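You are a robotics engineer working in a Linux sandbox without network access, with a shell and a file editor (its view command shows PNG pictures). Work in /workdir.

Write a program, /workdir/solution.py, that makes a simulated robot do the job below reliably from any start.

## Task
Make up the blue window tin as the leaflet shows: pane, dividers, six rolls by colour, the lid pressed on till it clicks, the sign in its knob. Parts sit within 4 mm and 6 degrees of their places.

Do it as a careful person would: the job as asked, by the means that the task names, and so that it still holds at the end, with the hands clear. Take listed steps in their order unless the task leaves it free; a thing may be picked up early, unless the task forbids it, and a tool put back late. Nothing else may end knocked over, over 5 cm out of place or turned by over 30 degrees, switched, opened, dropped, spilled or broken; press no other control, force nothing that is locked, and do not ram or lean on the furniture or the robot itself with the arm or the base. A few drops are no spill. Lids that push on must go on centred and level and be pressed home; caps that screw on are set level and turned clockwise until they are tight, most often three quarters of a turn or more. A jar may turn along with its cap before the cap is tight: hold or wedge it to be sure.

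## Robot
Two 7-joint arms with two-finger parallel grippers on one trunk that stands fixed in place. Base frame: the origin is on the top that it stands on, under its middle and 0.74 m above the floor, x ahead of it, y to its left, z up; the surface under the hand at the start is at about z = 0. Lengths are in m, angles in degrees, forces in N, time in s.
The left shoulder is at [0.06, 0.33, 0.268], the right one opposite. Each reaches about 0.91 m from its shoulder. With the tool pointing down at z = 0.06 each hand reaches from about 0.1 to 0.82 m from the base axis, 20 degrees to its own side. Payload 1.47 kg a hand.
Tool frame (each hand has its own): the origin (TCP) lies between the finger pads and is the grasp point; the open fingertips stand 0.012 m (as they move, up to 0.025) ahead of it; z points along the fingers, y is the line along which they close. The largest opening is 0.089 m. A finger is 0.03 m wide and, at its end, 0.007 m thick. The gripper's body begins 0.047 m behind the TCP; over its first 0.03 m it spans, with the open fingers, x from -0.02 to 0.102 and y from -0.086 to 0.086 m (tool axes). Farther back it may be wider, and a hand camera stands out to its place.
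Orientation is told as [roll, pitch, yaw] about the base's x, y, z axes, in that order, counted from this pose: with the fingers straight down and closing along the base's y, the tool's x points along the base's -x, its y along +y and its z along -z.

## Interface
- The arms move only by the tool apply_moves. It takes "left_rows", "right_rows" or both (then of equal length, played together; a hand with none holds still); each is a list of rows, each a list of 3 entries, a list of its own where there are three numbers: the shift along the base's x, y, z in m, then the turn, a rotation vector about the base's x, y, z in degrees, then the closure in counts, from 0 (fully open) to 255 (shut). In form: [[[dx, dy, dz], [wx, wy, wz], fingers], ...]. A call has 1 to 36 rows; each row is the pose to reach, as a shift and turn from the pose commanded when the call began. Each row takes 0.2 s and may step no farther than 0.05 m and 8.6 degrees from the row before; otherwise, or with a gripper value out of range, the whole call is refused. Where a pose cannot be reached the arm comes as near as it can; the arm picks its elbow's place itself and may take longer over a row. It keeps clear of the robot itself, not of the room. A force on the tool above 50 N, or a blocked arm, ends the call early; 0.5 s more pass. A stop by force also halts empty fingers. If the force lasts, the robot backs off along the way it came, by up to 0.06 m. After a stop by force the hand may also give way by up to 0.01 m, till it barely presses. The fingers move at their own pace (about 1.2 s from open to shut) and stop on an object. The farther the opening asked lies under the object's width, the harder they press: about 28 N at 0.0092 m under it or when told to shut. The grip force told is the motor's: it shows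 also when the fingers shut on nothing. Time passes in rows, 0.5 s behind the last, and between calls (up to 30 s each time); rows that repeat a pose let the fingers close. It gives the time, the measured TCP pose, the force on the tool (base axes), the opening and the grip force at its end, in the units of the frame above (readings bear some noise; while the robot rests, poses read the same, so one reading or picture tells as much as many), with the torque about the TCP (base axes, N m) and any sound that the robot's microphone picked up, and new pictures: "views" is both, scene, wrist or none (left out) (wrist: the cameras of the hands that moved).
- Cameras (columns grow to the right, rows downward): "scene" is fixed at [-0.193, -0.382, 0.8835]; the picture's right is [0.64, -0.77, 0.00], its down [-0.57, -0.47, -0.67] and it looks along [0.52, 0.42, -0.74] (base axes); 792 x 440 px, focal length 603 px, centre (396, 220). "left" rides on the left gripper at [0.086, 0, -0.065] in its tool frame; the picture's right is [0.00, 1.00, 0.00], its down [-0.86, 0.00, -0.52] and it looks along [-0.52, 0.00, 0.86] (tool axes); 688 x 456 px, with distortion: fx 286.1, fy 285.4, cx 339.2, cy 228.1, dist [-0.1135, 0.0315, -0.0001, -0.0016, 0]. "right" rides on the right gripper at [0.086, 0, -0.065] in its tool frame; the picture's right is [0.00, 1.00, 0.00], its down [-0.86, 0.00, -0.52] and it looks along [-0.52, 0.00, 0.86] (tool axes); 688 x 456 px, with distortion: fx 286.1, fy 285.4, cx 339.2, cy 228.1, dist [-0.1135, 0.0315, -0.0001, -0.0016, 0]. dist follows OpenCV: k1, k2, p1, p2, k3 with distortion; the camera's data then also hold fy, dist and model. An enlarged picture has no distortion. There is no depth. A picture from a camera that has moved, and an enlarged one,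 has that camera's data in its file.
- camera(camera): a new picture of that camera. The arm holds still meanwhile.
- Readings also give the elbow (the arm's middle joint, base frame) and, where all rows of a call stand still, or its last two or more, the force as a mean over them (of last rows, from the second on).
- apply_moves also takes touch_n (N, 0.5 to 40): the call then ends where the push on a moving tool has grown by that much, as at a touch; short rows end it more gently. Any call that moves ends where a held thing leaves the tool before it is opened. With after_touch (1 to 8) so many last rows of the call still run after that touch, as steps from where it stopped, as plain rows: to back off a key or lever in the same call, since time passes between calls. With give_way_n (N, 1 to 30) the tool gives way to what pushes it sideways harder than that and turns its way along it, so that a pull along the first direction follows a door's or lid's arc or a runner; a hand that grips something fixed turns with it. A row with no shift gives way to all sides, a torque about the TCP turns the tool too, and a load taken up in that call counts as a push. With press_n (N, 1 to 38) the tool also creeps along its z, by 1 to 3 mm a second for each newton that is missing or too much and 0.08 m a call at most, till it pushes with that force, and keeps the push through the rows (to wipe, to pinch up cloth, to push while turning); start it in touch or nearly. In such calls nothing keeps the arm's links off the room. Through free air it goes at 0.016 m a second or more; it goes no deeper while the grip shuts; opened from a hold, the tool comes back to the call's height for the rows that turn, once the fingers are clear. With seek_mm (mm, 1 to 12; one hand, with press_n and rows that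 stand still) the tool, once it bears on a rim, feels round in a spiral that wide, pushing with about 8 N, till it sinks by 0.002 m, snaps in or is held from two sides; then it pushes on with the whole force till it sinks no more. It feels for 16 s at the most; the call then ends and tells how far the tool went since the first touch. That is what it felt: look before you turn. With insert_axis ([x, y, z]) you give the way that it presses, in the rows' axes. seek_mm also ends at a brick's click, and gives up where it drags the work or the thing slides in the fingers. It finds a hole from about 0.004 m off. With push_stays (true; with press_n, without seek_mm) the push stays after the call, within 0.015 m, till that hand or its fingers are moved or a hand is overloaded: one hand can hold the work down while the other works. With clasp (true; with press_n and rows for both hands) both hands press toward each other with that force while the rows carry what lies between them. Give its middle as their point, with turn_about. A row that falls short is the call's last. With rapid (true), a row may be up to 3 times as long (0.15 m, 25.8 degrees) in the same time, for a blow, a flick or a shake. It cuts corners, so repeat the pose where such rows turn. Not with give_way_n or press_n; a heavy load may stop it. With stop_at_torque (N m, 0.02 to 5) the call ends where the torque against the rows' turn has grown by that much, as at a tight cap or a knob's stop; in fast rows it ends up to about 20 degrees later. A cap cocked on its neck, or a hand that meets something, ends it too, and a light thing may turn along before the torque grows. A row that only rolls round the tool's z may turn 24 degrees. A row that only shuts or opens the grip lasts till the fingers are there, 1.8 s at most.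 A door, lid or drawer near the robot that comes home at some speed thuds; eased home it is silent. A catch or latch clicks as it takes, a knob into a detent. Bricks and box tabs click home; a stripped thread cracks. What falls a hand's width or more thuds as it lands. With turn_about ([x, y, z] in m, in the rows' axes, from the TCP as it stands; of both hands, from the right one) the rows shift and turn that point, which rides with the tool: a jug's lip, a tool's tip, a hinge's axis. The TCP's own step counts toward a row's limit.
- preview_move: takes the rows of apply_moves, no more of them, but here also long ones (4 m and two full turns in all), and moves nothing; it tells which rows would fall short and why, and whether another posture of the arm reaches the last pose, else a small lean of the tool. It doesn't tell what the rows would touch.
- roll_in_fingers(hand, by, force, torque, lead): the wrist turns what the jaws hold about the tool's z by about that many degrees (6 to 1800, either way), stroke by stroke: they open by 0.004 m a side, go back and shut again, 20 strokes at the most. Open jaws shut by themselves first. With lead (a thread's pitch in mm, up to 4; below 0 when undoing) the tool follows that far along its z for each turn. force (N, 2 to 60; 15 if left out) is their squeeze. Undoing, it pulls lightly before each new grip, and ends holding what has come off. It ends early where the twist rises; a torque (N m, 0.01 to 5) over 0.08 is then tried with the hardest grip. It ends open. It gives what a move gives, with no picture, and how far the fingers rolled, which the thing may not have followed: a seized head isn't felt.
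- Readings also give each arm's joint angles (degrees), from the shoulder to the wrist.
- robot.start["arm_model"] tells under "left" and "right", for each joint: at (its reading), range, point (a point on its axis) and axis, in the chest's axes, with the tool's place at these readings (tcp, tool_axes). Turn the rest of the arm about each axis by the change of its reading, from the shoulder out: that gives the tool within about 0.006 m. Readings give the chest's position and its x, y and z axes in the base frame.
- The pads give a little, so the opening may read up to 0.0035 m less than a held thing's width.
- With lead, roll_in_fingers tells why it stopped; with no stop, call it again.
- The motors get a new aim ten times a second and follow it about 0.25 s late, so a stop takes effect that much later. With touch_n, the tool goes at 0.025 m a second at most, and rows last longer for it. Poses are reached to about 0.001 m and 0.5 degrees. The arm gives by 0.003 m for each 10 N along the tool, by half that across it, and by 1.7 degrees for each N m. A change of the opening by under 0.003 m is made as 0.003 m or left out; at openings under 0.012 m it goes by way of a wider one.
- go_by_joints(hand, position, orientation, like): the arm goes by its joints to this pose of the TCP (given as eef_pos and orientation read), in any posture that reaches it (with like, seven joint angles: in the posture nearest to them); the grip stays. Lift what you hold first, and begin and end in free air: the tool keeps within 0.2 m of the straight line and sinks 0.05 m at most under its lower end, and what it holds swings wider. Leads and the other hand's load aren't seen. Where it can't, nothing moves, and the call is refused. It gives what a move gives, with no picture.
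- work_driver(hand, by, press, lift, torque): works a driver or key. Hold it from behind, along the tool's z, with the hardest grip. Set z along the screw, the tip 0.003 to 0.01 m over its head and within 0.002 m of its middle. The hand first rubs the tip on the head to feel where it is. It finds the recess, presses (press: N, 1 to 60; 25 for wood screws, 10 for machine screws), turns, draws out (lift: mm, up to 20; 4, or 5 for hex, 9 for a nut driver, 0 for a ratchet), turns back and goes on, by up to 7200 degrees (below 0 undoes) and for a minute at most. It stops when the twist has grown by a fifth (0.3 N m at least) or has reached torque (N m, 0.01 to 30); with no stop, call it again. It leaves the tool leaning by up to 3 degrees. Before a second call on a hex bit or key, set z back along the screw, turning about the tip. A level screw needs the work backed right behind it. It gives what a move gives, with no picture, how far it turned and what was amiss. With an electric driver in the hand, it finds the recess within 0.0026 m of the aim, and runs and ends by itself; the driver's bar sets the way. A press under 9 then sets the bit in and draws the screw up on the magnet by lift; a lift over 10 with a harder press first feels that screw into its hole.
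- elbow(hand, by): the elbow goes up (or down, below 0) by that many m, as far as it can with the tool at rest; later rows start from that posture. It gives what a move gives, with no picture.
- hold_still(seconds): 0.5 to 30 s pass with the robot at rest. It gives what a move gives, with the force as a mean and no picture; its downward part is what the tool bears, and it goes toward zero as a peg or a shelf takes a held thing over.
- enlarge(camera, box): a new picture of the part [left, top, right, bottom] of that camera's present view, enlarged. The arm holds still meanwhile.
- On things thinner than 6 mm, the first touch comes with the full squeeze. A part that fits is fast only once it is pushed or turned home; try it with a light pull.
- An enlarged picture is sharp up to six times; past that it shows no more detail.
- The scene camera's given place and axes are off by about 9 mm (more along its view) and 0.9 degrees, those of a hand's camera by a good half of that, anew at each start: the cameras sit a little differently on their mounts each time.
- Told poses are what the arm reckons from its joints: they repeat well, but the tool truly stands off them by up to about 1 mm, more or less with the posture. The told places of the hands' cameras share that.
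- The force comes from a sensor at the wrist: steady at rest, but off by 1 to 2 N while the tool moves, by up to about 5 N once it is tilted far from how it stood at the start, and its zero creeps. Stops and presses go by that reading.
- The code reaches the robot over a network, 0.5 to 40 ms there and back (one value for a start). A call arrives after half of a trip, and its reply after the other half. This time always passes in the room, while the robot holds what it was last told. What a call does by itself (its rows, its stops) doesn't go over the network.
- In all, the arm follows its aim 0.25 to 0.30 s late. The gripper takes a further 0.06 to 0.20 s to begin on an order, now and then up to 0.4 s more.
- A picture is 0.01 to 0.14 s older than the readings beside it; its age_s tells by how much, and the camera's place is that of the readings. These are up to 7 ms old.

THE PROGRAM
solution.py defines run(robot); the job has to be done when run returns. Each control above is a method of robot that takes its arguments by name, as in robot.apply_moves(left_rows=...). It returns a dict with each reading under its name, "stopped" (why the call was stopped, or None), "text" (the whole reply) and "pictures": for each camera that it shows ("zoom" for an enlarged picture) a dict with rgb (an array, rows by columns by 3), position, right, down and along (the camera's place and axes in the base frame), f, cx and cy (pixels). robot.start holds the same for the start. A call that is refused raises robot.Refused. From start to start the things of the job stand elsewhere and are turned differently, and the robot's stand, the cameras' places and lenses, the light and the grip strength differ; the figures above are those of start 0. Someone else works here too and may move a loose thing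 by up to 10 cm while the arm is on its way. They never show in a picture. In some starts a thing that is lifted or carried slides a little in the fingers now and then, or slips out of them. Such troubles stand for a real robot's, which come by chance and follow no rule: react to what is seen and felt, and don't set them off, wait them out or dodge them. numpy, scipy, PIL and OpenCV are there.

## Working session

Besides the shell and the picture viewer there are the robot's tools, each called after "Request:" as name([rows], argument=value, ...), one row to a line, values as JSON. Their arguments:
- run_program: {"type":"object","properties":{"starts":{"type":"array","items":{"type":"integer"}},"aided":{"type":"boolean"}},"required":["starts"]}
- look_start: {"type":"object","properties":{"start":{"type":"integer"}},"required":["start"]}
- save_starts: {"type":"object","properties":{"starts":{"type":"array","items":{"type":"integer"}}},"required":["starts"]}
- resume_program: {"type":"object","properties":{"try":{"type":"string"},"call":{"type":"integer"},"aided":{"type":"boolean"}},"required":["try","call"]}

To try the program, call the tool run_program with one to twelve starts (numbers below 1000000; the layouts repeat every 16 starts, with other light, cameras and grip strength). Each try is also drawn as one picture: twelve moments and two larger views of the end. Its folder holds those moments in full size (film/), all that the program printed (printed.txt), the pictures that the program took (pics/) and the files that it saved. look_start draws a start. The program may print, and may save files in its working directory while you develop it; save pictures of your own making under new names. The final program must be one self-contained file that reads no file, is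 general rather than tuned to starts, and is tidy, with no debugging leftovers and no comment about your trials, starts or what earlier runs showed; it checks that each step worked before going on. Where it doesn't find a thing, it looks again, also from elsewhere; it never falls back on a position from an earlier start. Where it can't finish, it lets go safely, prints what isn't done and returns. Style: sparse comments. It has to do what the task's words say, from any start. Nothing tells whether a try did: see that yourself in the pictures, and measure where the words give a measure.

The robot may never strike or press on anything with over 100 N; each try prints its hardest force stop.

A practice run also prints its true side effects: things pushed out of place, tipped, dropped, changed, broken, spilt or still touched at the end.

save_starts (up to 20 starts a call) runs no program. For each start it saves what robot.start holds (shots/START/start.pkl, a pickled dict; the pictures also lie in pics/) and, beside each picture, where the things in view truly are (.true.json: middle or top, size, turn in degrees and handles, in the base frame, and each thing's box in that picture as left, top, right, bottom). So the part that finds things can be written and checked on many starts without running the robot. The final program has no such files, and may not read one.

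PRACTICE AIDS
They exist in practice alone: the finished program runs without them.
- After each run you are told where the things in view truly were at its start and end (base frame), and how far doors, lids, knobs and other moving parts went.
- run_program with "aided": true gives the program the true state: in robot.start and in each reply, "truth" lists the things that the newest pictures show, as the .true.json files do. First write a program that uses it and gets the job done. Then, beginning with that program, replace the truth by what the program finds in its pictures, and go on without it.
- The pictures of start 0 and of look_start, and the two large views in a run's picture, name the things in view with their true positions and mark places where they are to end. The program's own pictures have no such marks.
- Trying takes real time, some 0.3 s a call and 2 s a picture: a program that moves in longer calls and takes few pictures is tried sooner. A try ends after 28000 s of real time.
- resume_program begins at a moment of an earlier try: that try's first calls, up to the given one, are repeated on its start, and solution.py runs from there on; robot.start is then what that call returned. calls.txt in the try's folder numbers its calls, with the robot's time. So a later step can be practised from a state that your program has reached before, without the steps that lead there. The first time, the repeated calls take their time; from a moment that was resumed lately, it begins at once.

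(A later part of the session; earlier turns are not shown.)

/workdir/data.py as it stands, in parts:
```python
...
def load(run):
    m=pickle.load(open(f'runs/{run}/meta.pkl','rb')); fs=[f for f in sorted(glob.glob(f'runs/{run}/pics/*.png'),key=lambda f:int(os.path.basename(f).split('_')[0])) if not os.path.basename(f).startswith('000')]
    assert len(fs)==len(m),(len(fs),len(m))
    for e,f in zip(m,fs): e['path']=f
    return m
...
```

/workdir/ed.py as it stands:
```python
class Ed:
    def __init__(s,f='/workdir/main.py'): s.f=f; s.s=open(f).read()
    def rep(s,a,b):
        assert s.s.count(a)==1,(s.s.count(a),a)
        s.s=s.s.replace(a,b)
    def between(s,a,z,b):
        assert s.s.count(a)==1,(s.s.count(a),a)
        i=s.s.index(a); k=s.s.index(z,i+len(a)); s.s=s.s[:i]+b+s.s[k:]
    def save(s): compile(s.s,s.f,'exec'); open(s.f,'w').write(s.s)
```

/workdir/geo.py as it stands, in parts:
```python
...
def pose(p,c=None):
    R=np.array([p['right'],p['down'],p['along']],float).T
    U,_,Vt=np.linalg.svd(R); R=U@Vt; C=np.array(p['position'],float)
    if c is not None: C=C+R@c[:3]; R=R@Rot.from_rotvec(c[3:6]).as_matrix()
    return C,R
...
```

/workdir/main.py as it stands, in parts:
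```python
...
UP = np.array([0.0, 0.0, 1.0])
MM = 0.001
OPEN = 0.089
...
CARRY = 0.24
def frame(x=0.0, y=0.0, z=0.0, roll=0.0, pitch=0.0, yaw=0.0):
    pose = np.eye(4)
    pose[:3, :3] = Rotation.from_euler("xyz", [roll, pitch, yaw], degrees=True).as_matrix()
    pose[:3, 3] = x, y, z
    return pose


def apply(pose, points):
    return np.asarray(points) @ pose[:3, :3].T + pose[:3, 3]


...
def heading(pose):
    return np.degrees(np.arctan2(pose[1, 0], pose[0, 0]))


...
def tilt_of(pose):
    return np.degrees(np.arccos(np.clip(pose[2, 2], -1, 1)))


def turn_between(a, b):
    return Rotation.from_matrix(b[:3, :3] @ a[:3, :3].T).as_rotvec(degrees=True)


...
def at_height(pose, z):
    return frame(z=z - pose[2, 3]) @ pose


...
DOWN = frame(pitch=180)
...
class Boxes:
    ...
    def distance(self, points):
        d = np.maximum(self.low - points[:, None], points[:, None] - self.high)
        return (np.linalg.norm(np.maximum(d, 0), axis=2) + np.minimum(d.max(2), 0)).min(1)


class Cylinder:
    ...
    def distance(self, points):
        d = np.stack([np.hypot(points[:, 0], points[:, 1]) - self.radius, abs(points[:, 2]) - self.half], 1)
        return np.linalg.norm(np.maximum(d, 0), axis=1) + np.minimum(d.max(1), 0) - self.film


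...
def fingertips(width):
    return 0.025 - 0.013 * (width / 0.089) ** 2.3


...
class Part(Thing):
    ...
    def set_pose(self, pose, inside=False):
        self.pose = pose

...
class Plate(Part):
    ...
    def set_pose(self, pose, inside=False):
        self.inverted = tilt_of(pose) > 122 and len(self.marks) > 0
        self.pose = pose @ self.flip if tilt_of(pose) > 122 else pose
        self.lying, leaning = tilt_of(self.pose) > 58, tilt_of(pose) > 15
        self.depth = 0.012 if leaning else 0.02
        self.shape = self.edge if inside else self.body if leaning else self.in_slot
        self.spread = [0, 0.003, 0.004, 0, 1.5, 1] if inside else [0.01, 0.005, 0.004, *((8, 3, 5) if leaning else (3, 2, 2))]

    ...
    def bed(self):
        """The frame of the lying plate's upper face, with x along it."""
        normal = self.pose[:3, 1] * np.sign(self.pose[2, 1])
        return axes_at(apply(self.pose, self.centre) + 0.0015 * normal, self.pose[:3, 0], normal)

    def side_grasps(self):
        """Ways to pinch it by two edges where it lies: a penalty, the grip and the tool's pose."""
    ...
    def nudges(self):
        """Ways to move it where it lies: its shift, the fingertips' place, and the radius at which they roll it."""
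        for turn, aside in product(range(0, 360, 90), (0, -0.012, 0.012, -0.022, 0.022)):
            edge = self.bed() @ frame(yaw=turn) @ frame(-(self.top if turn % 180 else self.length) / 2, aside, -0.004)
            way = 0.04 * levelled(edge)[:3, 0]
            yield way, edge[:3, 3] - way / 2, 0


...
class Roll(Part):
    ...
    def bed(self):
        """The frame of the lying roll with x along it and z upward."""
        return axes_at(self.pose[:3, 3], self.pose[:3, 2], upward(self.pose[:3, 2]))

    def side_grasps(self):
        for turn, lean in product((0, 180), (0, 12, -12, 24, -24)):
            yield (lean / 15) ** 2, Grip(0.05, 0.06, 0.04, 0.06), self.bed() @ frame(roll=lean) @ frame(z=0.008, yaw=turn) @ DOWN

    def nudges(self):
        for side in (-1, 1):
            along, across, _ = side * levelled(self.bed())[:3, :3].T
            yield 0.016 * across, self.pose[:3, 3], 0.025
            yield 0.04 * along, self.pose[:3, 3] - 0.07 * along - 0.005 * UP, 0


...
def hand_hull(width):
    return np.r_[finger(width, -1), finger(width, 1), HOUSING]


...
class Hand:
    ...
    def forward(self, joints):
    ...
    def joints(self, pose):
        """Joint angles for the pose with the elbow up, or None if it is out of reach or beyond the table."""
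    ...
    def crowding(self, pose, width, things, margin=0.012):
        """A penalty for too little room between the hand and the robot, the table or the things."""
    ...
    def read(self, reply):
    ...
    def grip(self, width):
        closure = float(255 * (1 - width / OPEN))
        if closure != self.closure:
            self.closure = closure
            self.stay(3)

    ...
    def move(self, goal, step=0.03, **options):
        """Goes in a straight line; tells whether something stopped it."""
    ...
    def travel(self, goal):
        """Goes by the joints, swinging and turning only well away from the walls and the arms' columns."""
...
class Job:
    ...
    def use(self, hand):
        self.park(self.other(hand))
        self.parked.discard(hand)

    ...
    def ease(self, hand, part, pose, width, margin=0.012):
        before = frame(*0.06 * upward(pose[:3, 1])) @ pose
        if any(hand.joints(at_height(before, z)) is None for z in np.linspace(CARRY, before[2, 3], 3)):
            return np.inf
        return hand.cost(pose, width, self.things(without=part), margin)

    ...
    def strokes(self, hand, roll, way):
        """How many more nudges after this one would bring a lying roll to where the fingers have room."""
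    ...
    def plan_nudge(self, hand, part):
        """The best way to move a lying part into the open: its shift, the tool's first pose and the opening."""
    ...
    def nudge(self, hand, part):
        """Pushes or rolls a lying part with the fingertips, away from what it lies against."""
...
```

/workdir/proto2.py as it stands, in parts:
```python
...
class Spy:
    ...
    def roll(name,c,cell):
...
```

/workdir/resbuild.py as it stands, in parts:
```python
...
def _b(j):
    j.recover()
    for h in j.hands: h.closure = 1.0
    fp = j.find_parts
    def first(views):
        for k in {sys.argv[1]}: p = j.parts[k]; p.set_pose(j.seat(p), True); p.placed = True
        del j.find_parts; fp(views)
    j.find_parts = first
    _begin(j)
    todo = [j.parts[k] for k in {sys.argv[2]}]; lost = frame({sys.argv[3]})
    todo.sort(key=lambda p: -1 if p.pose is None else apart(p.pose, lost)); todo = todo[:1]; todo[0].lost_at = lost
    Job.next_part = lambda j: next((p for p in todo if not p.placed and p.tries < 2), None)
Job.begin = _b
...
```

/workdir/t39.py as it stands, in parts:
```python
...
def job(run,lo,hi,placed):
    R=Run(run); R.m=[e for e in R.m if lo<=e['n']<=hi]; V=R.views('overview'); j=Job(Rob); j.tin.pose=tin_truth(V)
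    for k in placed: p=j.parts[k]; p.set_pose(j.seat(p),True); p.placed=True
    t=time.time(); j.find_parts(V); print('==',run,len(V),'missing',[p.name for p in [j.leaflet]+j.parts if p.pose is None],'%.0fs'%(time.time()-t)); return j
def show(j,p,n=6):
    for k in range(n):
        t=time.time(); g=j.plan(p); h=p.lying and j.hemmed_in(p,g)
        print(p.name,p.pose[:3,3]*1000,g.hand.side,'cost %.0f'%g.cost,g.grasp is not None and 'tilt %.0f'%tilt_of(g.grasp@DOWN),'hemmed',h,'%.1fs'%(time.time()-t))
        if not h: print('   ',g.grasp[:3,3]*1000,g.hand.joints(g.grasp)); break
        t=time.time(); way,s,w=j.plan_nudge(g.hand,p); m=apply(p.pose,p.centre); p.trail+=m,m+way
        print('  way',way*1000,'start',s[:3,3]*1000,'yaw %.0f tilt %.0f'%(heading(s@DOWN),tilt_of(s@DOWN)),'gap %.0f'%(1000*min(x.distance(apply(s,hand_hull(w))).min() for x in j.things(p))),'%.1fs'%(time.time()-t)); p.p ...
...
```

```bash
cd /workdir && cat > t43.py <<'E'
import pickle,glob,numpy as np
A=[]
for f in glob.glob('runs/02[2-9]*/meta.pkl'):
    for e in pickle.load(open(f,'rb')):
        for s in ('left','right'): A.append((e['state'][s+'_joint angles'],f[5:17],e['tag'],s,e['state'][s+'_eef_pos'],e['state'][s+'_orientation']))
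A.sort(key=lambda a:-a[0][3]); last=None;n=0
for a in A:
    if a[0]!=last and n<12: print(a); n+=1
    last=a[0]
E
python3 t43.py
cat main.py > solution.py; cat >> solution.py <<'E'

def run(robot):
    j=Job(robot); h=j.hands[1]; j.use(h)
    for x,y,z,r,p,w in [(.344,.452,.24,51,0,-93),(.344,.462,.24,51,15,-93),(.344,.452,.24,40,0,-93),(.344,.452,.24,45,0,-93),(.344,.452,.24,48,0,-93),(.38,.452,.24,51,0,-93),(.36,.452,.24,51,0,-93),(.34,.33,.24,40,0,-90),(.36,.33,.24,40,0,-90),(.3,.15,.24,0,0,90),(.344,.452,.24,0,-45,180),(.344,.452,.24,0,45,180),(.344,.452,.24,0,49,180)]:
        P=frame(x,y,z,r,p,w)@DOWN; q=h.joints(P)
        if q is None: print((x,y,z,r,p,w),None); continue
        try: h.travel(P); s='ok'
        except Trouble as t: s=str(t)
        print((x,y,z,r,p,w),q.round(),s)
        if s!='ok':
            h.travel(frame(x+.05,y,z,0,0,w)@DOWN)
            print('   ',robot.preview_move(left_rows=[[(P-h.aim)[:3,3].tolist(),turn_between(h.aim,P).tolist(),0]])['text'][:400])
E
```

```text
([31.4, -53.5, -61.4, 178.2, -84.0, 34.7, -40.5], '025_start341', 'pick:short_divider', 'left', [0.3441, 0.3439, 0.0926], [-25.5, 0.1, 92.8])
([-1.9, -48.9, 1.9, 176.9, -45.0, 42.0, 91.3], '024_start344', 'pick:white_roll', 'left', [0.3274, 0.413, 0.1469], [0.0, 35.0, -120.0])
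([11.6, -50.9, -77.4, 176.7, -91.4, 20.5, 114.6], '025_start341', 'pick:short_divider', 'left', [0.3356, 0.4412, 0.0941], [32.5, 0.0, -86.8])
([11.6, -50.4, -78.5, 176.1, -91.3, 19.8, -66.3], '025_start341', 'pick:short_divider', 'left', [0.3352, 0.4466, 0.0933], [-32.5, 0.2, 93.4])
([-43.8, -47.8, 1.3, 176.1, 28.0, 77.3, 37.7], '029_start348', 'pick:sign', 'left', [0.2125, 0.3318, 0.1156], [0.2, -35.0, -86.7])
([-43.9, -47.3, 1.2, 176.0, 27.7, 77.2, 37.2], '022_start332', 'pick:sign', 'left', [0.2117, 0.3323, 0.1149], [0.2, -35.1, -87.1])
([43.8, -48.5, -0.2, 174.7, -18.2, 61.3, -49.1], '022_start332', 'pick:lid', 'right', [0.2332, -0.242, 0.1142], [3.1, -16.6, -77.8])
([43.9, -48.6, -0.6, 174.7, -18.6, 61.3, -50.0], '029_start348', 'pick:lid', 'right', [0.234, -0.2422, 0.1146], [2.9, -16.7, -76.8])
([18.3, -46.9, 0.8, 174.2, 0.5, 52.8, -60.9], '022_start326', 'pick:short_divider', 'left', [0.2656, 0.2601, 0.1139], [-0.1, -0.2, 100.5])
([12.5, -45.9, -0.5, 173.8, -0.8, 52.0, -71.1], '024_start337', 'pick:sign', 'left', [0.2752, 0.2847, 0.1132], [-0.1, -0.2, 96.3])
([33.4, -47.6, -0.4, 173.3, -13.5, 64.3, -44.6], '029_start355', 'pick:sign', 'left', [0.2322, 0.2694, 0.1151], [-0.2, -15.1, 95.3])
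([12.2, -44.4, -0.3, 173.2, -0.6, 51.3, -71.3], '029_start353', 'pick:sign', 'left', [0.279, 0.2844, 0.1131], [0.0, -0.3, 96.4])
```

Request:
run_program(starts=[350], aided=true)

```text
start 350: the program ran to its end; ended at 21 s after 12 calls; force stops 0; side effects: none; picture: runs/030_start350/film.png
truly, at the start (base frame, m): blue window tin middle [0.25, 0.144, 0.045], turned -175.0 degrees; window pane middle [0.452, 0.444, 0.05], turned -94.0 degrees; long divider middle [0.402, 0.447, 0.036], turned -94.0 degrees; short divider middle [0.3, 0.424, 0.036], turned -94.0 degrees; short divider middle [0.354, 0.48, 0.036], turned -94.0 degrees; yellow sign middle [0.252, 0.457, 0.036], turned -94.0 degrees; white cracker roll middle [0.394, -0.136, 0.057], turned -79.0 degrees; white cracker roll middle [0.477, -0.22, 0.057], turned -39.0 degrees; pink cracker roll middle [0.395, -0.221, 0.057], turned -39.0 degrees; pink cracker roll middle [0.475, -0.05, 0.057], turned -119.0 degrees; green cracker roll middle [0.393, -0.051, 0.057], turned -119.0 degrees; green cracker roll middle [0.476, -0.135, 0.057], turned -79.0 degrees; blue tin lid middle [0.216, -0.148, 0.038], turned 173.0 degrees; roll board middle [0.342, -0.137, 0.004], turned -89.0 degrees; cracker tin leaflet middle [0.612, 0.185, 0.133], turned -90.0 degrees; slotted board middle [0.352, 0.451, 0.011], turned -94.0 degrees
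truly, at the end (base frame, m): blue window tin middle [0.25, 0.144, 0.045], turned -175.0 degrees; window pane middle [0.452, 0.444, 0.05], turned -94.0 degrees; long divider middle [0.402, 0.447, 0.036], turned -94.0 degrees; short divider middle [0.3, 0.424, 0.036], turned -94.0 degrees; short divider middle [0.354, 0.48, 0.036], turned -94.0 degrees; yellow sign middle [0.252, 0.457, 0.036], turned -94.0 degrees; white cracker roll middle [0.394, -0.136, 0.057], turned -79.0 degrees; white cracker roll middle [0.477, -0.22, 0.057], turned -39.0 degrees; pink cracker roll middle [0.395, -0.221, 0.057], turned -39.0 degrees; pink cracker roll middle [0.475, -0.05, 0.057], turned -119.0 degrees; green cracker roll middle [0.393, -0.051, 0.057], turned -119.0 degrees; green cracker roll middle [0.476, -0.135, 0.057], turned -79.0 degrees; blue tin lid middle [0.216, -0.148, 0.038], turned 173.0 degrees; slotted board middle [0.352, 0.451, 0.011], turned -94.0 degrees; cracker tin leaflet middle [0.612, 0.185, 0.133], turned -90.0 degrees; roll board middle [0.342, -0.137, 0.004], turned -89.0 degrees
(0.344, 0.452, 0.24, 51, 0, -93) [-38. -68.   0. 178.  53.  40.  15.] the left arm has no way there
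    every row is in reach
(0.344, 0.462, 0.24, 51, 15, -93) None
(0.344, 0.452, 0.24, 40, 0, -93) [-35. -62.   0. 173.  36.  42.  30.] ok
(0.344, 0.452, 0.24, 45, 0, -93) [-37. -65.   0. 175.  44.  41.  24.] ok
(0.344, 0.452, 0.24, 48, 0, -93) [-37. -66.   0. 177.  48.  40.  20.] ok
(0.38, 0.452, 0.24, 51, 0, -93) [-27. -55.   0. 174.  60.  27.  13.] ok
(0.36, 0.452, 0.24, 51, 0, -93) [-33. -62.   0. 177.  56.  33.  15.] ok
(0.34, 0.33, 0.24, 40, 0, -90) None
(0.36, 0.33, 0.24, 40, 0, -90) None
(0.3, 0.15, 0.24, 0, 0, 90) [ 37. -35.   0. 146.   0.  69. -53.] ok
(0.344, 0.452, 0.24, 0, -45, 180) [-14.   5.   0. 112. -11. 107. -13.] ok
(0.344, 0.452, 0.24, 0, 45, 180) [-34. -67.   0. 177.  41.  38. -60.] ok
(0.344, 0.452, 0.24, 0, 49, 180) None
```

```bash
cd /workdir && cat > e1.py <<'E'
from ed import Ed
e=Ed()
e.rep('''                inside = np.minimum(joints - self.limits[:, 0], self.limits[:, 1] - joints).min() > np.radians(2)
                return np.degrees(joints) if inside else None
''','''                # High poses are reached by the joints, which keeps farther from the limits than rows do.
                spare = np.degrees(np.minimum(joints - self.limits[:, 0], self.limits[:, 1] - joints).min())
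                return np.degrees(joints) if spare > (3.5 if pose[2, 3] > 0.2 else 2) else None
''')
e.save()
E
python3 e1.py; python3 resbuild.py "range(9)" "[9]" "0.46,-0.16"
```

```text
(no output)
```

Request:
resume_program(try="029_start352", call=592, aided=true)

```text
start 352: the program ran to its end; ended at 1404 s after 159 calls; force stops 0; side effects: none; picture: runs/031_start352/film.png
truly, at the start (base frame, m): blue window tin middle [0.314, 0.148, 0.045], turned 152.0 degrees; window pane middle [0.493, 0.438, 0.05], turned -92.0 degrees; long divider middle [0.443, 0.44, 0.036], turned -92.0 degrees; short divider middle [0.342, 0.415, 0.036], turned -92.0 degrees; short divider middle [0.394, 0.473, 0.036], turned -92.0 degrees; yellow sign middle [0.293, 0.447, 0.036], turned -92.0 degrees; white cracker roll middle [0.386, -0.199, 0.057], turned 97.0 degrees; white cracker roll middle [0.458, -0.265, 0.057], turned 120.0 degrees; pink cracker roll middle [0.356, -0.355, 0.025], turned 174.0 degrees; pink cracker roll middle [0.471, -0.074, 0.057], turned -126.0 degrees; green cracker roll middle [0.379, -0.058, 0.057], turned 79.0 degrees; green cracker roll middle [0.462, -0.158, 0.057], turned -86.0 degrees; blue tin lid middle [0.209, -0.136, 0.038], turned 88.0 degrees; roll board middle [0.329, -0.145, 0.004], turned -96.0 degrees; cracker tin leaflet middle [0.628, 0.136, 0.133], turned -96.0 degrees; slotted board middle [0.393, 0.443, 0.011], turned -92.0 degrees
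truly, at the end (base frame, m): blue window tin middle [0.313, 0.148, 0.045], turned 152.0 degrees; window pane middle [0.348, 0.212, 0.046], turned 151.0 degrees; long divider middle [0.312, 0.146, 0.032], turned 151.0 degrees; short divider middle [0.344, 0.129, 0.032], turned 61.0 degrees; short divider middle [0.281, 0.164, 0.032], turned 61.0 degrees; yellow sign middle [0.291, 0.447, 0.036], turned -92.0 degrees; white cracker roll middle [0.359, 0.081, 0.053], turned 140.0 degrees; white cracker roll middle [0.393, 0.143, 0.053], turned -177.0 degrees; pink cracker roll middle [0.328, 0.175, 0.053], turned -152.0 degrees; pink cracker roll middle [0.296, 0.116, 0.053], turned -105.0 degrees; green cracker roll middle [0.232, 0.149, 0.053], turned 100.0 degrees; green cracker roll middle [0.663, -0.185, 0.025], turned 175.0 degrees; blue tin lid middle [0.209, -0.136, 0.038], turned 88.0 degrees; roll board middle [0.329, -0.145, 0.004], turned -96.0 degrees; slotted board middle [0.391, 0.443, 0.011], turned -92.0 degrees
Trying again: the fingers met something over the green roll.
Not done: green roll, lid, sign
```

```bash
cd /workdir && grep -v "check:" runs/031_start352/log.txt | cut -c1-220
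```

```text
     0 recover #0 
  1171 calibrate #41 ('left', [0.9, 0.71], '[4.4 -3.2 7.6]', '[-0.3 -0.1 -0.3]', '[314.4 149.5 0.0][0.0 0.0 151.5]', 'vs truth [-0.5 -0.5 -0.0] tilt 0')
  1195 calibrate #57 ('right', [0.85, 0.57], '[4.6 -0.3 0.5]', '[0.5 0.3 0.1]', '[314.2 149.5 0.0][0.0 0.0 151.8]', 'vs truth [-0.3 -0.4 -0.0] tilt 0')
  1195 find_parts #57  missing: 
  1217 review #68 left 0.9 [314.3 149.4 0.0][0.0 0.0 151.5] vs truth [-0.5 -0.4 -0.0] tilt 0
  1238 inspect:green_roll #80 right [0.67] [690.6 -187.0 24.0][-0.4 88.4 84.2] vs truth [1.0 -0.6 0.0] tilt 90
  1261   #86 apply_moves right [678.3 -185.4 72.9] F [-0.4, -1.3, 0.0] w 0.0296 stopped in row 9 (right hand): touch
  1286 nudge:green_roll #100 
  1301 inspect:green_roll #109 right [0.68] [677.4 -186.0 24.3][2.0 88.5 87.0] vs truth [0.7 -0.4 0.1] tilt 90
  1324   #115 apply_moves right [665.4 -184.5 73.0] F [0.1, -1.4, 0.1] w 0.0304 stopped in row 9 (right hand): touch
  1349 nudge:green_roll #129 
  1364 inspect:green_roll #138 right [0.72] [663.2 -185.2 25.0][4.3 89.1 89.4] vs truth [0.0 -0.2 -0.1] tilt 90
  1376   #142 apply_moves right [657.1 -253.8 237.6] F [-0.2, -0.8, -0.7] w 0.0 stopped in row 1 (right hand): touch
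  1376 TROUBLE #142 nudge:green_roll the fingers met something over the green roll []
  1376 recover #142 
  1398 review #155 left 0.89 [314.3 149.5 0.0][0.0 0.0 151.5] vs truth [-0.4 -0.4 -0.0] tilt 0
  1404 END mem 403 [('pane', 0), ('long divider', 0), ('short divider', 0), ('short divider', 0), ('white roll', 0), ('white roll', 0), ('pink roll', 0), ('pink roll', 0), ('green roll', 0), ('green roll', 2), ('lid', 0)
```

```bash
cd /workdir && cat > t44.py <<'E'
from t39 import *
j=job('031_start352',0,30,range(9)); p=[r for r in j.rolls if r.lying][0]; p.set_pose(frame(.6632,-.1852,.025,4.3,89.1,89.4)); print(j.walls.pose[:3,3],heading(j.walls.pose)); 
h=j.hands[0]; way,s,w=j.plan_nudge(h,p); print(way,s,h.joints(at_height(s,CARRY)))
for W in (0,OPEN):
    H=hand_hull(W); d=j.walls.distance(apply(s,H)); print(d.min(),H[d.argmin()])
print(h.forward(np.radians(h.joints(at_height(s,CARRY))))[1].round(3).tolist())
E
python3 t44.py 2>&1 | grep -v Warn; ls runs/031_start352/film; sed -n '138,144p' runs/031_start352/calls.txt;  sed -n '730,736p' runs/031_start352/calls.txt
```

```text
Traceback (most recent call last):
  File "/workdir/t44.py", line 2, in <module>
    j=job('031_start352',0,30,range(9)); p=[r for r in j.rolls if r.lying][0]; p.set_pose(frame(.6632,-.1852,.025,4.3,89.1,89.4)); print(j.walls.pose[:3,3],heading(j.walls.pose));
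  File "/workdir/t39.py", line 5, in job
    R=Run(run); R.m=[e for e in R.m if lo<=e['n']<=hi]; V=R.views('overview'); j=Job(Rob); j.tin.pose=tin_truth(V)
  File "/workdir/off.py", line 6, in __init__
    s.name=name; s.m=data.load(name); f=f'runs/{name}/mount.pkl'
                     ~~~~~~~~~^^^^^^
  File "/workdir/data.py", line 5, in load
    assert len(fs)==len(m),(len(fs),len(m))
           ^^^^^^^^^^^^^^^
AssertionError: (38, 37)
00_0s.png
01_47s.png
02_82s.png
03_151s.png
04_227s.png
05_327s.png
06_461s.png
07_641s.png
08_838s.png
09_1040s.png
10_1223s.png
11_1404s.png
138 266.8 s hold_still
139 266.8 s enlarge
140 269.8 s go_by_joints
141 270.8 s hold_still
142 270.8 s enlarge
143 273.8 s go_by_joints
144 274.7 s go_by_joints
730 1364.1 s hold_still
731 1364.1 s enlarge
732 1370.9 s go_by_joints
733 1372.2 s go_by_joints
734 1374.5 s apply_moves
735 1375.7 s apply_moves
736 1377.1 s go_by_joints
```

View /workdir/runs/031_start352/film.png

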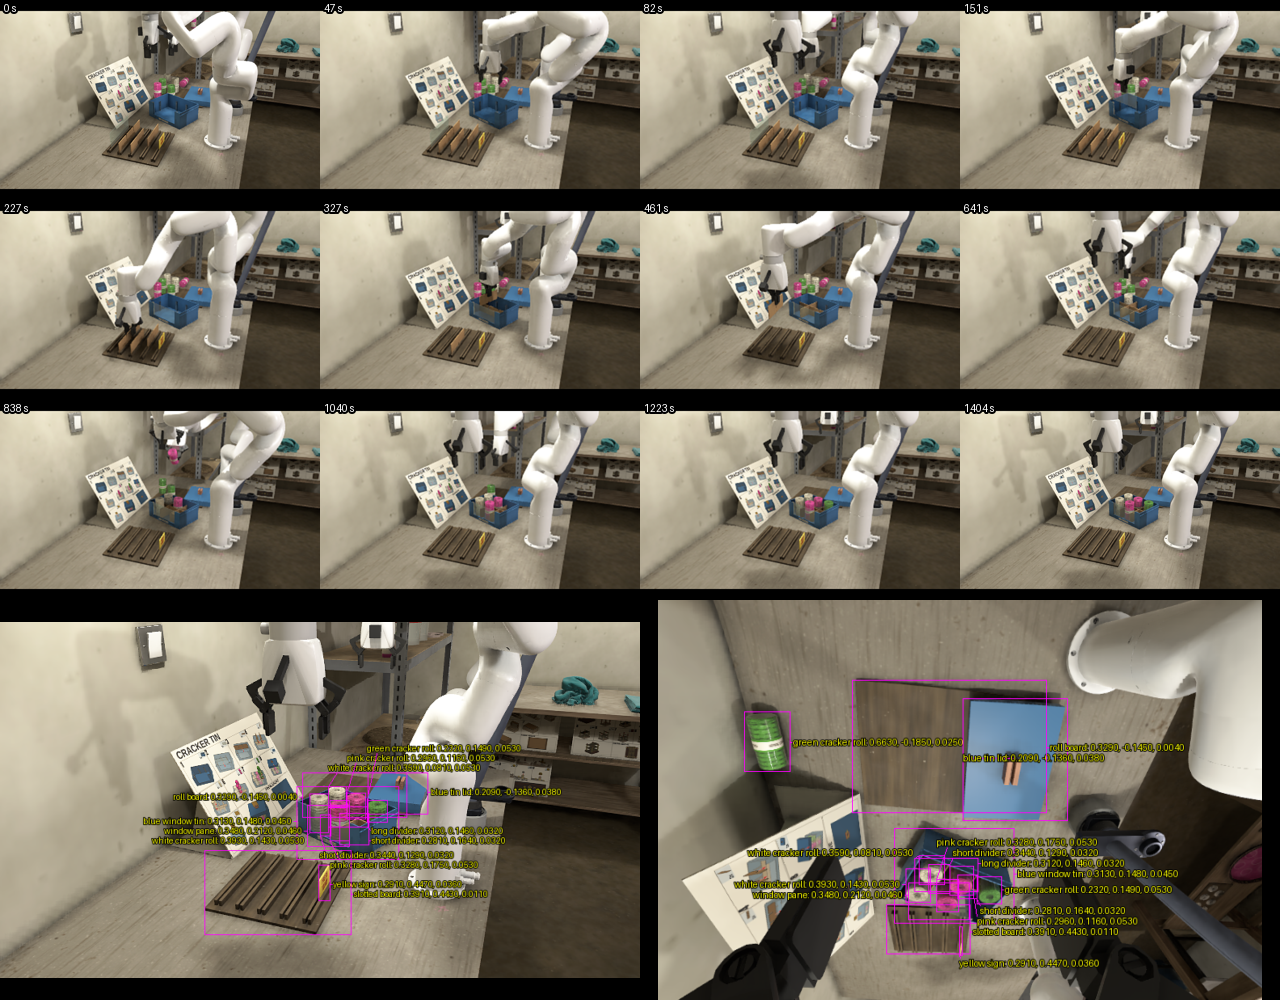

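```bash
cd /workdir && sed -i "s/job('031_start352',0,30/job('029_start352',590,617/" t44.py && python3 t44.py 2>&1 | grep -v Warn; cat data.py
```

```text
== 029_start352 8 missing [] 8s
[0.53 0.15 0.01] -95.98303887867566
[0.   0.04 0.  ] [[-1.    0.09  0.    0.66]
 [ 0.09  1.   -0.   -0.25]
 [-0.    0.   -1.    0.04]
 [ 0.    0.    0.    1.  ]] [   7.19   25.95    0.     80.34   -0.     73.71 -167.93]
0.0066805107985001 [-0.04 -0.04 -0.09]
0.0066805107985001 [-0.04 -0.04 -0.09]
[[0.06, -0.33, 0.268], [0.06, -0.33, 0.268], [0.187, -0.314, 0.531], [0.234, -0.308, 0.508], [0.582, -0.264, 0.487], [0.582, -0.264, 0.487], [0.657, -0.255, 0.39]]
import pickle,glob,os,numpy as np
from PIL import Image
def load(run):
    m=pickle.load(open(f'runs/{run}/meta.pkl','rb')); fs=[f for f in sorted(glob.glob(f'runs/{run}/pics/*.png'),key=lambda f:int(os.path.basename(f).split('_')[0])) if not os.path.basename(f).startswith('000')]
    assert len(fs)==len(m),(len(fs),len(m))
    for e,f in zip(m,fs): e['path']=f
    return m
def rgb(e): return np.array(Image.open(e['path']).convert('RGB'))
RUNS=['010_start12','011_start104','011_start106','011_start111','011_start112']
if __name__=='__main__':
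    import sys,re
    print(' '.join(e['path'] for r in sys.argv[2:] for e in load(r) if re.search(sys.argv[1],e['tag'])))
```

```bash
cd /workdir && cat > e1.py <<'E'
from ed import Ed
e=Ed()
e.rep('''        if self.walls.distance(apply(pose, hand_hull(OPEN))).min() < 0.004:
''','''        hull = hand_hull(OPEN)
        if (self.walls.distance(apply(pose, hull)) < 0.008 - 0.2 * hull[:, 2]).any():
''')
e.rep('or None if it is out of reach or beyond the table','or None if it is out of reach or too near the walls')
e.rep('''            if any(hand.crowding(frame(*shift) @ tool, grip.opening, things) < 2 for shift, (_, grip, tool) in product(shifts, roll.side_grasps())):
                return count
''','''            for shift, (_, grip, tool) in product(shifts, roll.side_grasps()):
                if hand.crowding(frame(*shift) @ tool, grip.opening, things) < 2 and hand.joints(frame(*shift) @ tool) is not None:
                    return count
''')
e.rep("penalty = 8 * self.strokes","penalty = 15 * self.strokes")
e.save()
E
python3 e1.py; python3 t39.py 2>&1 | grep -v Warn | head -14;python3 t44.py 2>&1 | grep -v Warn | head -7; sed -i 's/p.tries < 2/p.tries < 4/' resbuild.py; python3 resbuild.py "range(9)" "[9]" "0.46,-0.16"
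python3 - <<'E'
s=open('/workdir/data.py').read()
s=s.replace("    assert len(fs)==len(m),(len(fs),len(m))\n","    fs=fs[len(fs)-len(m):]\n")
open('/workdir/data.py','w').write(s)
E
```

```text
== 029_start352 8 missing [] 8s
green roll [ 688.92 -185.54   27.48] right cost inf False hemmed True 0.0s
  way [-15.89   1.88   0.  ] start [ 676.51 -184.07   75.  ] yaw -7 tilt 20 gap 13 0.9s
green roll [ 669.85 -183.28   27.48] right cost inf False hemmed True 0.0s
  way [-15.89   1.88   0.  ] start [ 657.44 -181.81   75.  ] yaw -7 tilt 20 gap 32 0.6s
green roll [ 650.78 -181.02   27.48] right cost inf False hemmed True 0.0s
  way [-15.89   1.88   0.  ] start [ 638.37 -179.55   75.  ] yaw -7 tilt 20 gap 42 0.4s
green roll [ 631.72 -178.76   27.48] right cost 6 tilt 24 hemmed False 0.0s
    [ 628.49 -178.38   34.79] [ 13.5   30.11   0.   118.12 -41.96  12.16 149.94]
== 029_start351 8 missing [] 8s
pink roll [ 443.62 -279.13   36.49] right cost 5 tilt 24 hemmed False 0.0s
    [ 440.4  -279.61   43.8 ] [  6.03   3.08   0.   165.11  -4.73 -12.21  92.38]
== 029_start350 8 missing ['pane'] 8s
pane [453.3 445.5  21. ] left cost 6 tilt 52 hemmed False 0.2s
== 029_start352 8 missing [] 7s
[0.53 0.15 0.01] -95.98303887867566
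[-0.02  0.    0.  ] [[-0.94  0.09  0.34  0.65]
 [ 0.08  1.   -0.03 -0.18]
 [-0.34  0.   -0.94  0.07]
 [ 0.    0.    0.    1.  ]] [  15.79   13.33    0.    104.66  -10.08   43.65 -153.14]
0.03856758645107841 [-0.01 -0.01  0.03]
```

Request:
resume_program(try="029_start352", call=592, aided=true)

```text
start 352: the program ran to its end; ended at 1966 s after 432 calls; force stops 0; side effects: none; picture: runs/032_start352/film.png
truly, at the start (base frame, m): blue window tin middle [0.314, 0.148, 0.045], turned 152.0 degrees; window pane middle [0.493, 0.438, 0.05], turned -92.0 degrees; long divider middle [0.443, 0.44, 0.036], turned -92.0 degrees; short divider middle [0.342, 0.415, 0.036], turned -92.0 degrees; short divider middle [0.394, 0.473, 0.036], turned -92.0 degrees; yellow sign middle [0.293, 0.447, 0.036], turned -92.0 degrees; white cracker roll middle [0.386, -0.199, 0.057], turned 97.0 degrees; white cracker roll middle [0.458, -0.265, 0.057], turned 120.0 degrees; pink cracker roll middle [0.356, -0.355, 0.025], turned 174.0 degrees; pink cracker roll middle [0.471, -0.074, 0.057], turned -126.0 degrees; green cracker roll middle [0.379, -0.058, 0.057], turned 79.0 degrees; green cracker roll middle [0.462, -0.158, 0.057], turned -86.0 degrees; blue tin lid middle [0.209, -0.136, 0.038], turned 88.0 degrees; roll board middle [0.329, -0.145, 0.004], turned -96.0 degrees; cracker tin leaflet middle [0.628, 0.136, 0.133], turned -96.0 degrees; slotted board middle [0.393, 0.443, 0.011], turned -92.0 degrees
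truly, at the end (base frame, m): blue window tin middle [0.313, 0.148, 0.045], turned 152.0 degrees; window pane middle [0.348, 0.212, 0.046], turned 151.0 degrees; long divider middle [0.312, 0.146, 0.032], turned 151.0 degrees; short divider middle [0.344, 0.129, 0.032], turned 61.0 degrees; short divider middle [0.281, 0.164, 0.032], turned 61.0 degrees; yellow sign middle [0.291, 0.447, 0.036], turned -92.0 degrees; white cracker roll middle [0.359, 0.081, 0.053], turned 140.0 degrees; white cracker roll middle [0.393, 0.143, 0.053], turned -177.0 degrees; pink cracker roll middle [0.328, 0.175, 0.053], turned -152.0 degrees; pink cracker roll middle [0.296, 0.116, 0.053], turned -105.0 degrees; green cracker roll middle [0.232, 0.149, 0.053], turned 100.0 degrees; green cracker roll middle [0.264, 0.209, 0.053], turned 5.0 degrees; blue tin lid middle [0.209, -0.136, 0.038], turned 88.0 degrees; roll board middle [0.329, -0.145, 0.004], turned -96.0 degrees; slotted board middle [0.391, 0.443, 0.011], turned -92.0 degrees
Trying again: the green roll is out of reach.
Not done: lid, sign
```

```bash
cd /workdir && grep -v "check:" runs/032_start352/log.txt | cut -c1-200
```

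```text
     0 recover #0 
  1171 calibrate #41 ('left', [0.89, 0.7], '[5.2 -3.1 7.8]', '[-0.3 -0.2 -0.1]', '[314.2 149.4 0.0][0.0 0.0 151.3]', 'vs truth [-0.4 -0.3 -0.0] tilt 0')
  1195 calibrate #57 ('right', [0.84, 0.58], '[4.5 -0.2 0.6]', '[0.6 0.3 -0.0]', '[314.2 149.4 0.0][0.0 0.0 151.9]', 'vs truth [-0.4 -0.3 -0.0] tilt 0')
  1195 find_parts #57  missing: 
  1217 review #68 left 0.9 [314.2 149.6 0.0][0.0 0.0 151.3] vs truth [-0.3 -0.4 -0.0] tilt 0
  1238 inspect:green_roll #80 right [0.63] [690.7 -186.5 24.5][-179.6 88.2 -96.6] vs truth [0.4 -0.6 0.6] tilt 90
  1262   #86 apply_moves right [678.6 -184.9 72.8] F [0.2, -1.1, 0.0] w 0.0296 stopped in row 10 (right hand): touch
  1287 nudge:green_roll #100 
  1302 inspect:green_roll #109 right [0.71] [680.0 -185.2 24.6][-0.5 88.6 83.6] vs truth [0.5 -0.9 0.9] tilt 90
  1325   #115 apply_moves right [667.6 -184.2 73.3] F [-0.1, -1.2, 0.0] w 0.0304 stopped in row 9 (right hand): touch
  1351 nudge:green_roll #130 
  1367 inspect:green_roll #139 right [0.72] [665.0 -182.8 25.0][-9.3 89.6 75.4] vs truth [0.0 0.0 0.2] tilt 90
  1416 nudge:green_roll #160 
  1431 inspect:green_roll #169 right [0.61] [684.9 -184.7 24.9][2.7 88.1 85.1] vs truth [0.1 0.1 0.2] tilt 90
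  1484 nudge:green_roll #189 
  1499 inspect:green_roll #198 right [0.57] [686.8 -141.5 24.3][180.0 89.3 -98.0] vs truth [0.7 -0.7 0.6] tilt 90
  1522   #204 apply_moves right [674.6 -140.3 72.8] F [0.0, -1.6, -0.1] w 0.0296 stopped in row 9 (right hand): touch
  1547 nudge:green_roll #218 
  1561 inspect:green_roll #227 right [0.59] [675.9 -139.6 24.7][-179.9 89.5 -97.4] vs truth [0.3 0.2 0.4] tilt 90
  1584   #233 apply_moves right [663.6 -138.4 73.4] F [-0.1, -0.9, -0.1] w 0.0296 stopped in row 9 (right hand): touch
  1610 nudge:green_roll #247 
  1624 inspect:green_roll #256 right [0.62] [661.1 -137.6 24.5][-169.9 89.1 -87.1] vs truth [0.5 -0.0 0.4] tilt 90
  1648   #262 apply_moves right [648.3 -136.0 72.5] F [-0.2, -0.5, 0.2] w 0.03 stopped in row 10 (right hand): touch
  1674 nudge:green_roll #276 
  1688 inspect:green_roll #285 right [0.64] [653.4 -136.4 25.0][-173.5 88.3 -90.7] vs truth [-0.0 -0.5 -0.3] tilt 90
  1688 TROUBLE #285 pick:green_roll the green roll is out of reach []
  1689 recover #286 
  1703 review #297 left 0.89 [314.3 149.5 0.0][0.0 0.0 151.3] vs truth [-0.4 -0.4 -0.0] tilt 0
  1724 inspect:green_roll #309 right [0.66] [653.5 -136.4 25.1][-171.1 88.8 -88.1] vs truth [-0.1 -0.5 -0.3] tilt 90
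  1746   #315 apply_moves right [641.6 -135.4 73.7] F [-0.1, -1.2, -0.2] w 0.03 stopped in row 9 (right hand): touch
  1771 nudge:green_roll #330 
  1786 inspect:green_roll #339 right [0.68] [644.8 -134.4 25.3][-170.6 88.5 -87.3] vs truth [-0.2 -0.9 -0.3] tilt 90
  1808   #345 apply_moves right [632.4 -132.4 73.3] F [0.1, -1.4, 0.1] w 0.0296 stopped in row 9 (right hand): touch
  1832 nudge:green_roll #359 
  1847 inspect:green_roll #368 right [0.73] [631.8 -132.9 24.4][-168.9 88.5 -85.8] vs truth [0.6 0.2 0.1] tilt 90
  1866   #375 apply_moves right [628.7 -131.8 34.0] F [-0.4, -1.6, 0.6] w 0.0601 stopped in row 35 (right hand): touch
  1871 pick:green_roll #378 right [0.69] cost 16 tilt 24 0.0491 [-7.3 3.2 0.0][23.7 90.0 0.0]
  1876    crinkles 0.0086 [0.5]
  1884    crinkles 0.0480 [0.77]
  1910 hand_over:green_roll #405 ([0.5, 0.77, 0.89], '[0.0 0.0 51.5][180.0 0.0 180.0]')
  1916 tin_in_place #409 (np.True_, [0.83])
  1940 lower #414 [-0.1 -0.1 4.1][-0.0 0.1 0.2]
  1960 review:green_roll #428 left 0.86 [314.4 149.3 0.0][0.0 0.0 151.3] vs truth [-0.6 -0.3 -0.0] tilt 0
  1966 END mem 404 [('pane', 0), ('long divider', 0), ('short divider', 0), ('short divider', 0), ('white roll', 0), ('white roll', 0), ('pink roll', 0), ('pink roll', 0), ('green roll', 0), ('green r
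```

```bash
cd /workdir && cat > t44.py <<'E'
from t39 import *
j=job('032_start352',0,30,range(9)); p=[r for r in j.rolls if r.lying][0]; h=j.hands[0]
for P in (frame(.6907,-.1865,.0245,-179.6,88.2,-96.6),frame(.68,-.1852,.0246,-.5,88.6,83.6),frame(.665,-.1828,.025,-9.3,89.6,75.4),frame(.6849,-.1847,.025,2.7,88.1,85.1)):
    p.pose=P; way,s,w=j.plan_nudge(h,p); m=P[:3,3]; p.trail+=m,m+way
    print([(np.round(x[0]*1000),j.strokes(h,p,x[0])) for x in p.nudges()],way*1000,s[:3,3]*1000,'yaw %.0f tilt %.0f'%(heading(s@DOWN),tilt_of(s@DOWN)))
E
python3 t44.py 2>&1 | grep -v Warn; sed -n '731,742p' runs/032_start352/calls.txt
```

```text
== 032_start352 8 missing [] 8s
[(array([16., -2., -0.]), 10), (array([ -5., -40.,  -0.]), 4), (array([-16.,   2.,   0.]), 3), (array([ 5., 40.,  0.]), 4)] [-15.88   1.95   0.  ] [ 678.3  -184.98   72.03] yaw -7 tilt 20
[(array([16., -2., -0.]), 10), (array([ -4., -40.,  -0.]), 3), (array([-16.,   2.,   0.]), 2), (array([ 4., 40.,  0.]), 3)] [-15.92   1.64   0.  ] [ 667.57 -183.92   72.13] yaw -6 tilt 20
[(array([16., -1., -0.]), 3), (array([ -4., -40.,  -0.]), 2), (array([-16.,   1.,   0.]), 1), (array([ 4., 40.,  0.]), 2)] [-15.93   1.48   0.  ] [ 652.56 -181.65   72.53] yaw -5 tilt 20
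[(array([16., -2., -0.]), 10), (array([ -5., -40.,  -0.]), 3), (array([-16.,   2.,   0.]), 2), (array([ 5., 40.,  0.]), 3)] [ 5.29 39.65  0.  ] [ 667.16 -252.95   47.08] yaw -8 tilt 20
731 1366.6 s hold_still
732 1366.6 s enlarge
733 1373.2 s go_by_joints
734 1374.4 s go_by_joints
735 1376.6 s apply_moves
736 1381.4 s apply_moves
737 1387.3 s apply_moves
738 1390.5 s apply_moves
739 1398.1 s apply_moves
740 1399.7 s apply_moves
741 1400.8 s apply_moves
742 1402.5 s apply_moves
```

```bash
cd /workdir && cat > e1.py <<'E'
from ed import Ed
e=Ed()
e.between('''            for turn, tilt in product(range(90, 450, 180 if radius else 90)''','''                cost = max(self.ease(''','''            for turn, tilt, spin in ROLLING if radius else PUSHING:
                tips = frame(*pivot, yaw=heading(part.bed()) + turn) @ DOWN @ frame(pitch=tilt) @ frame(yaw=spin)
                shift = -0.3 * (way @ tips[:3, 0]) * tips[:3, 0] if radius else 0.0105 * abs(tips[2, 0]) * UP
                start = frame(*shift) @ tips @ frame(z=-radius - fingertips(width))
''')
e.rep("options.append((penalty + cost + abs(tilt) / 4, way, start, width))","options.append((penalty + cost + (abs(tilt) + abs(spin)) / 4, way, start, width))")
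e.rep('''MEETING = (''','''# The hand's turn, tilt and spin in a nudge.
PUSHING = [*product(range(0, 360, 90), (0, 20, -20, 40, -40), [0])]
ROLLING = [*product((90, 270), (0, 6, -6, 11, -11, 16, -16, 21, -21), (0, 10, -10))]
MEETING = (''')
e.rep("hand.move(frame(z=-0.006) @ start, step=MM, touch_n=3)","hand.move(frame(z=-0.002) @ start, step=MM, touch_n=2)")
e.rep("press_n=5, insert_axis","press_n=4, insert_axis")
e.save()
E
python3 e1.py; cat > t45.py <<'E'
from t39 import *
j=job('032_start352',0,30,range(9)); p=[r for r in j.rolls if r.lying][0]; h=j.hands[0]
for x in (.27,.33,.42,.48,.52,.56,.62):
    p.set_pose(at_height(j.walls.pose@frame(x,.19,0,pitch=90),.025)); p.trail=(); print('--',x)
    try: show(j,p)
    except Trouble as t: print(t)
E
python3 t45.py 2>&1 | grep -v "Warn\|inf False"
```

```text
== 032_start352 8 missing [] 8s
-- 0.27
  way [-15.91   1.69  -0.  ] start [ 679.42 -140.99   72.29] yaw -6 tilt 21 gap 0 0.7s
  way [-15.91   1.69  -0.  ] start [ 664.6  -139.42   73.31] yaw -6 tilt 16 gap 0 0.5s
  way [-15.91   1.69  -0.  ] start [ 649.83 -137.85   73.93] yaw -6 tilt 11 gap 0 0.5s
green roll [ 635.42 -136.33   25.  ] right cost 7 tilt 24 hemmed False 0.0s
    [ 632.18 -135.98   32.31] [ 18.1   32.61   0.   113.98 -40.73  14.77 152.04]
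-- 0.33
  way [-15.91   1.69  -0.  ] start [ 673.1  -200.66   72.29] yaw -6 tilt 21 gap 15 1.0s
  way [-15.91   1.69  -0.  ] start [ 658.28 -199.09   73.31] yaw -6 tilt 16 gap 31 0.6s
  way [-15.91   1.69  -0.  ] start [ 643.5  -197.52   73.93] yaw -6 tilt 11 gap 45 0.5s
green roll [ 629.09 -195.99   25.  ] right cost 5 tilt 24 hemmed False 0.0s
    [ 625.86 -195.65   32.31] [ 11.32  29.57   0.   119.84 -42.88  10.27 -31.64]
-- 0.42
  way [-15.91   1.69  -0.  ] start [ 663.61 -290.16   72.29] yaw -6 tilt 21 gap 15 1.1s
  way [-15.91   1.69  -0.  ] start [ 648.79 -288.58   73.31] yaw -6 tilt 16 gap 31 0.6s
  way [-15.91   1.69  -0.  ] start [ 634.02 -287.02   73.93] yaw -6 tilt 11 gap 45 0.5s
green roll [ 619.61 -285.49   25.  ] right cost 5 tilt 24 hemmed False 0.0s
    [ 616.37 -285.15   32.31] [  0.79  26.68   0.   126.24 -40.69   4.25 -43.15]
-- 0.48
  way [ -4.22 -39.78  -0.  ] start [ 661.96 -279.92   45.9 ] yaw -6 tilt 40 gap 13 1.1s
the green roll is out of reach
-- 0.52
the green roll is out of reach
-- 0.56
the green roll is out of reach
-- 0.62
the green roll is out of reach
```

```bash
cd /workdir && sed -i 's/(0, 6, -6, 11, -11, 16, -16, 21, -21), (0, 10, -10))/range(-24, 25, 4), (0, 10, -10))/' main.py && python3 t45.py 2>&1 | grep -v "Warn\|inf False\|^    \[" | tail -28
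```

```text
green roll [ 635.42 -136.33   25.  ] right cost 7 tilt 24 hemmed False 0.0s
-- 0.33
  way [-15.91   1.69  -0.  ] start [ 673.95 -200.75   72.53] yaw -6 tilt 20 gap 14 1.1s
  way [-15.91   1.69  -0.  ] start [ 661.73 -199.45   73.84] yaw -6 tilt 12 gap 28 0.7s
  way [-15.91   1.69  -0.  ] start [ 646.1  -197.79   74.12] yaw -6 tilt 8 gap 37 0.7s
green roll [ 629.09 -195.99   25.  ] right cost 5 tilt 24 hemmed False 0.0s
-- 0.42
  way [-15.91   1.69  -0.  ] start [ 664.46 -290.25   72.53] yaw -6 tilt 20 gap 14 1.2s
  way [-15.91   1.69  -0.  ] start [ 652.24 -288.95   73.84] yaw -6 tilt 12 gap 28 0.7s
  way [-15.91   1.69  -0.  ] start [ 636.61 -287.29   74.12] yaw -6 tilt 8 gap 37 0.6s
green roll [ 619.61 -285.49   25.  ] right cost 5 tilt 24 hemmed False 0.0s
-- 0.48
  way [-15.91   1.69  -0.  ] start [ 654.55 -350.29   71.43] yaw -17 tilt 24 gap 13 1.2s
  way [-15.91   1.69  -0.  ] start [ 642.25 -349.02   73.27] yaw -16 tilt 16 gap 28 0.6s
  way [-15.91   1.69  -0.  ] start [ 626.6  -347.38   73.81] yaw -16 tilt 12 gap 41 0.5s
green roll [ 613.28 -345.16   25.  ] right cost 5 tilt 24 hemmed False 0.0s
-- 0.52
  way [-15.91   1.69  -0.  ] start [ 650.34 -390.06   71.43] yaw -17 tilt 24 gap 13 1.2s
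  way [-15.91   1.69  -0.  ] start [ 638.03 -388.8    73.27] yaw -16 tilt 16 gap 28 0.6s
  way [-15.91   1.69  -0.  ] start [ 622.39 -387.15   73.81] yaw -16 tilt 12 gap 41 0.5s
green roll [ 609.07 -384.93   25.  ] right cost 5 tilt 24 hemmed False 0.0s
-- 0.56
  way [-15.91   1.69  -0.  ] start [ 646.28 -428.35   71.43] yaw 5 tilt 24 gap 13 1.2s
  way [-15.91   1.69  -0.  ] start [ 633.98 -427.01   73.27] yaw 4 tilt 16 gap 28 0.6s
  way [-15.91   1.69  -0.  ] start [ 618.34 -425.33   73.81] yaw 4 tilt 12 gap 41 0.5s
green roll [ 604.85 -424.71   25.  ] right cost 5 tilt 24 hemmed False 0.0s
-- 0.62
the green roll is out of reach
```

```bash
cd /workdir && cp main.py main_v8.py && python3 resbuild.py "[]" "[0]" "0.45,0.44"
```

```text
(no output)
```

Request:
resume_program(try="029_start350", call=91, aided=true)

```text
start 350: the program ran to its end; ended at 481 s after 196 calls; force stops 0; side effects: none; picture: runs/033_start350/film.png
truly, at the start (base frame, m): blue window tin middle [0.25, 0.144, 0.045], turned -175.0 degrees; window pane middle [0.452, 0.444, 0.05], turned -94.0 degrees; long divider middle [0.402, 0.447, 0.036], turned -94.0 degrees; short divider middle [0.3, 0.424, 0.036], turned -94.0 degrees; short divider middle [0.354, 0.48, 0.036], turned -94.0 degrees; yellow sign middle [0.252, 0.457, 0.036], turned -94.0 degrees; white cracker roll middle [0.394, -0.136, 0.057], turned -79.0 degrees; white cracker roll middle [0.477, -0.22, 0.057], turned -39.0 degrees; pink cracker roll middle [0.395, -0.221, 0.057], turned -39.0 degrees; pink cracker roll middle [0.475, -0.05, 0.057], turned -119.0 degrees; green cracker roll middle [0.393, -0.051, 0.057], turned -119.0 degrees; green cracker roll middle [0.476, -0.135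, 0.057], turned -79.0 degrees; blue tin lid middle [0.216, -0.148, 0.038], turned 173.0 degrees; roll board middle [0.342, -0.137, 0.004], turned -89.0 degrees; cracker tin leaflet middle [0.612, 0.185, 0.133], turned -90.0 degrees; slotted board middle [0.352, 0.451, 0.011], turned -94.0 degrees
truly, at the end (base frame, m): blue window tin middle [0.25, 0.144, 0.045], turned -175.0 degrees; window pane middle [0.243, 0.216, 0.046], turned -175.0 degrees; long divider middle [0.4, 0.448, 0.036], turned -94.0 degrees; short divider middle [0.3, 0.424, 0.036], turned -94.0 degrees; short divider middle [0.354, 0.48, 0.036], turned -94.0 degrees; yellow sign middle [0.252, 0.457, 0.036], turned -94.0 degrees; white cracker roll middle [0.394, -0.136, 0.057], turned -79.0 degrees; white cracker roll middle [0.477, -0.22, 0.057], turned -39.0 degrees; pink cracker roll middle [0.395, -0.221, 0.057], turned -39.0 degrees; pink cracker roll middle [0.475, -0.05, 0.057], turned -119.0 degrees; green cracker roll middle [0.393, -0.051, 0.057], turned -119.0 degrees; green cracker roll middle [0.476, -0.135, 0.057], turned -79.0 degrees; blue tin lid middle [0.216, -0.148, 0.038], turned 173.0 degrees; slotted board middle [0.352, 0.451, 0.011], turned -94.0 degrees; roll board middle [0.342, -0.137, 0.004], turned -89.0 degrees
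Trying again: the pane is not in the fingers.
Not done: long divider, short divider, short divider, white roll, white roll, pink roll, pink roll, green roll, green roll, lid, sign
```

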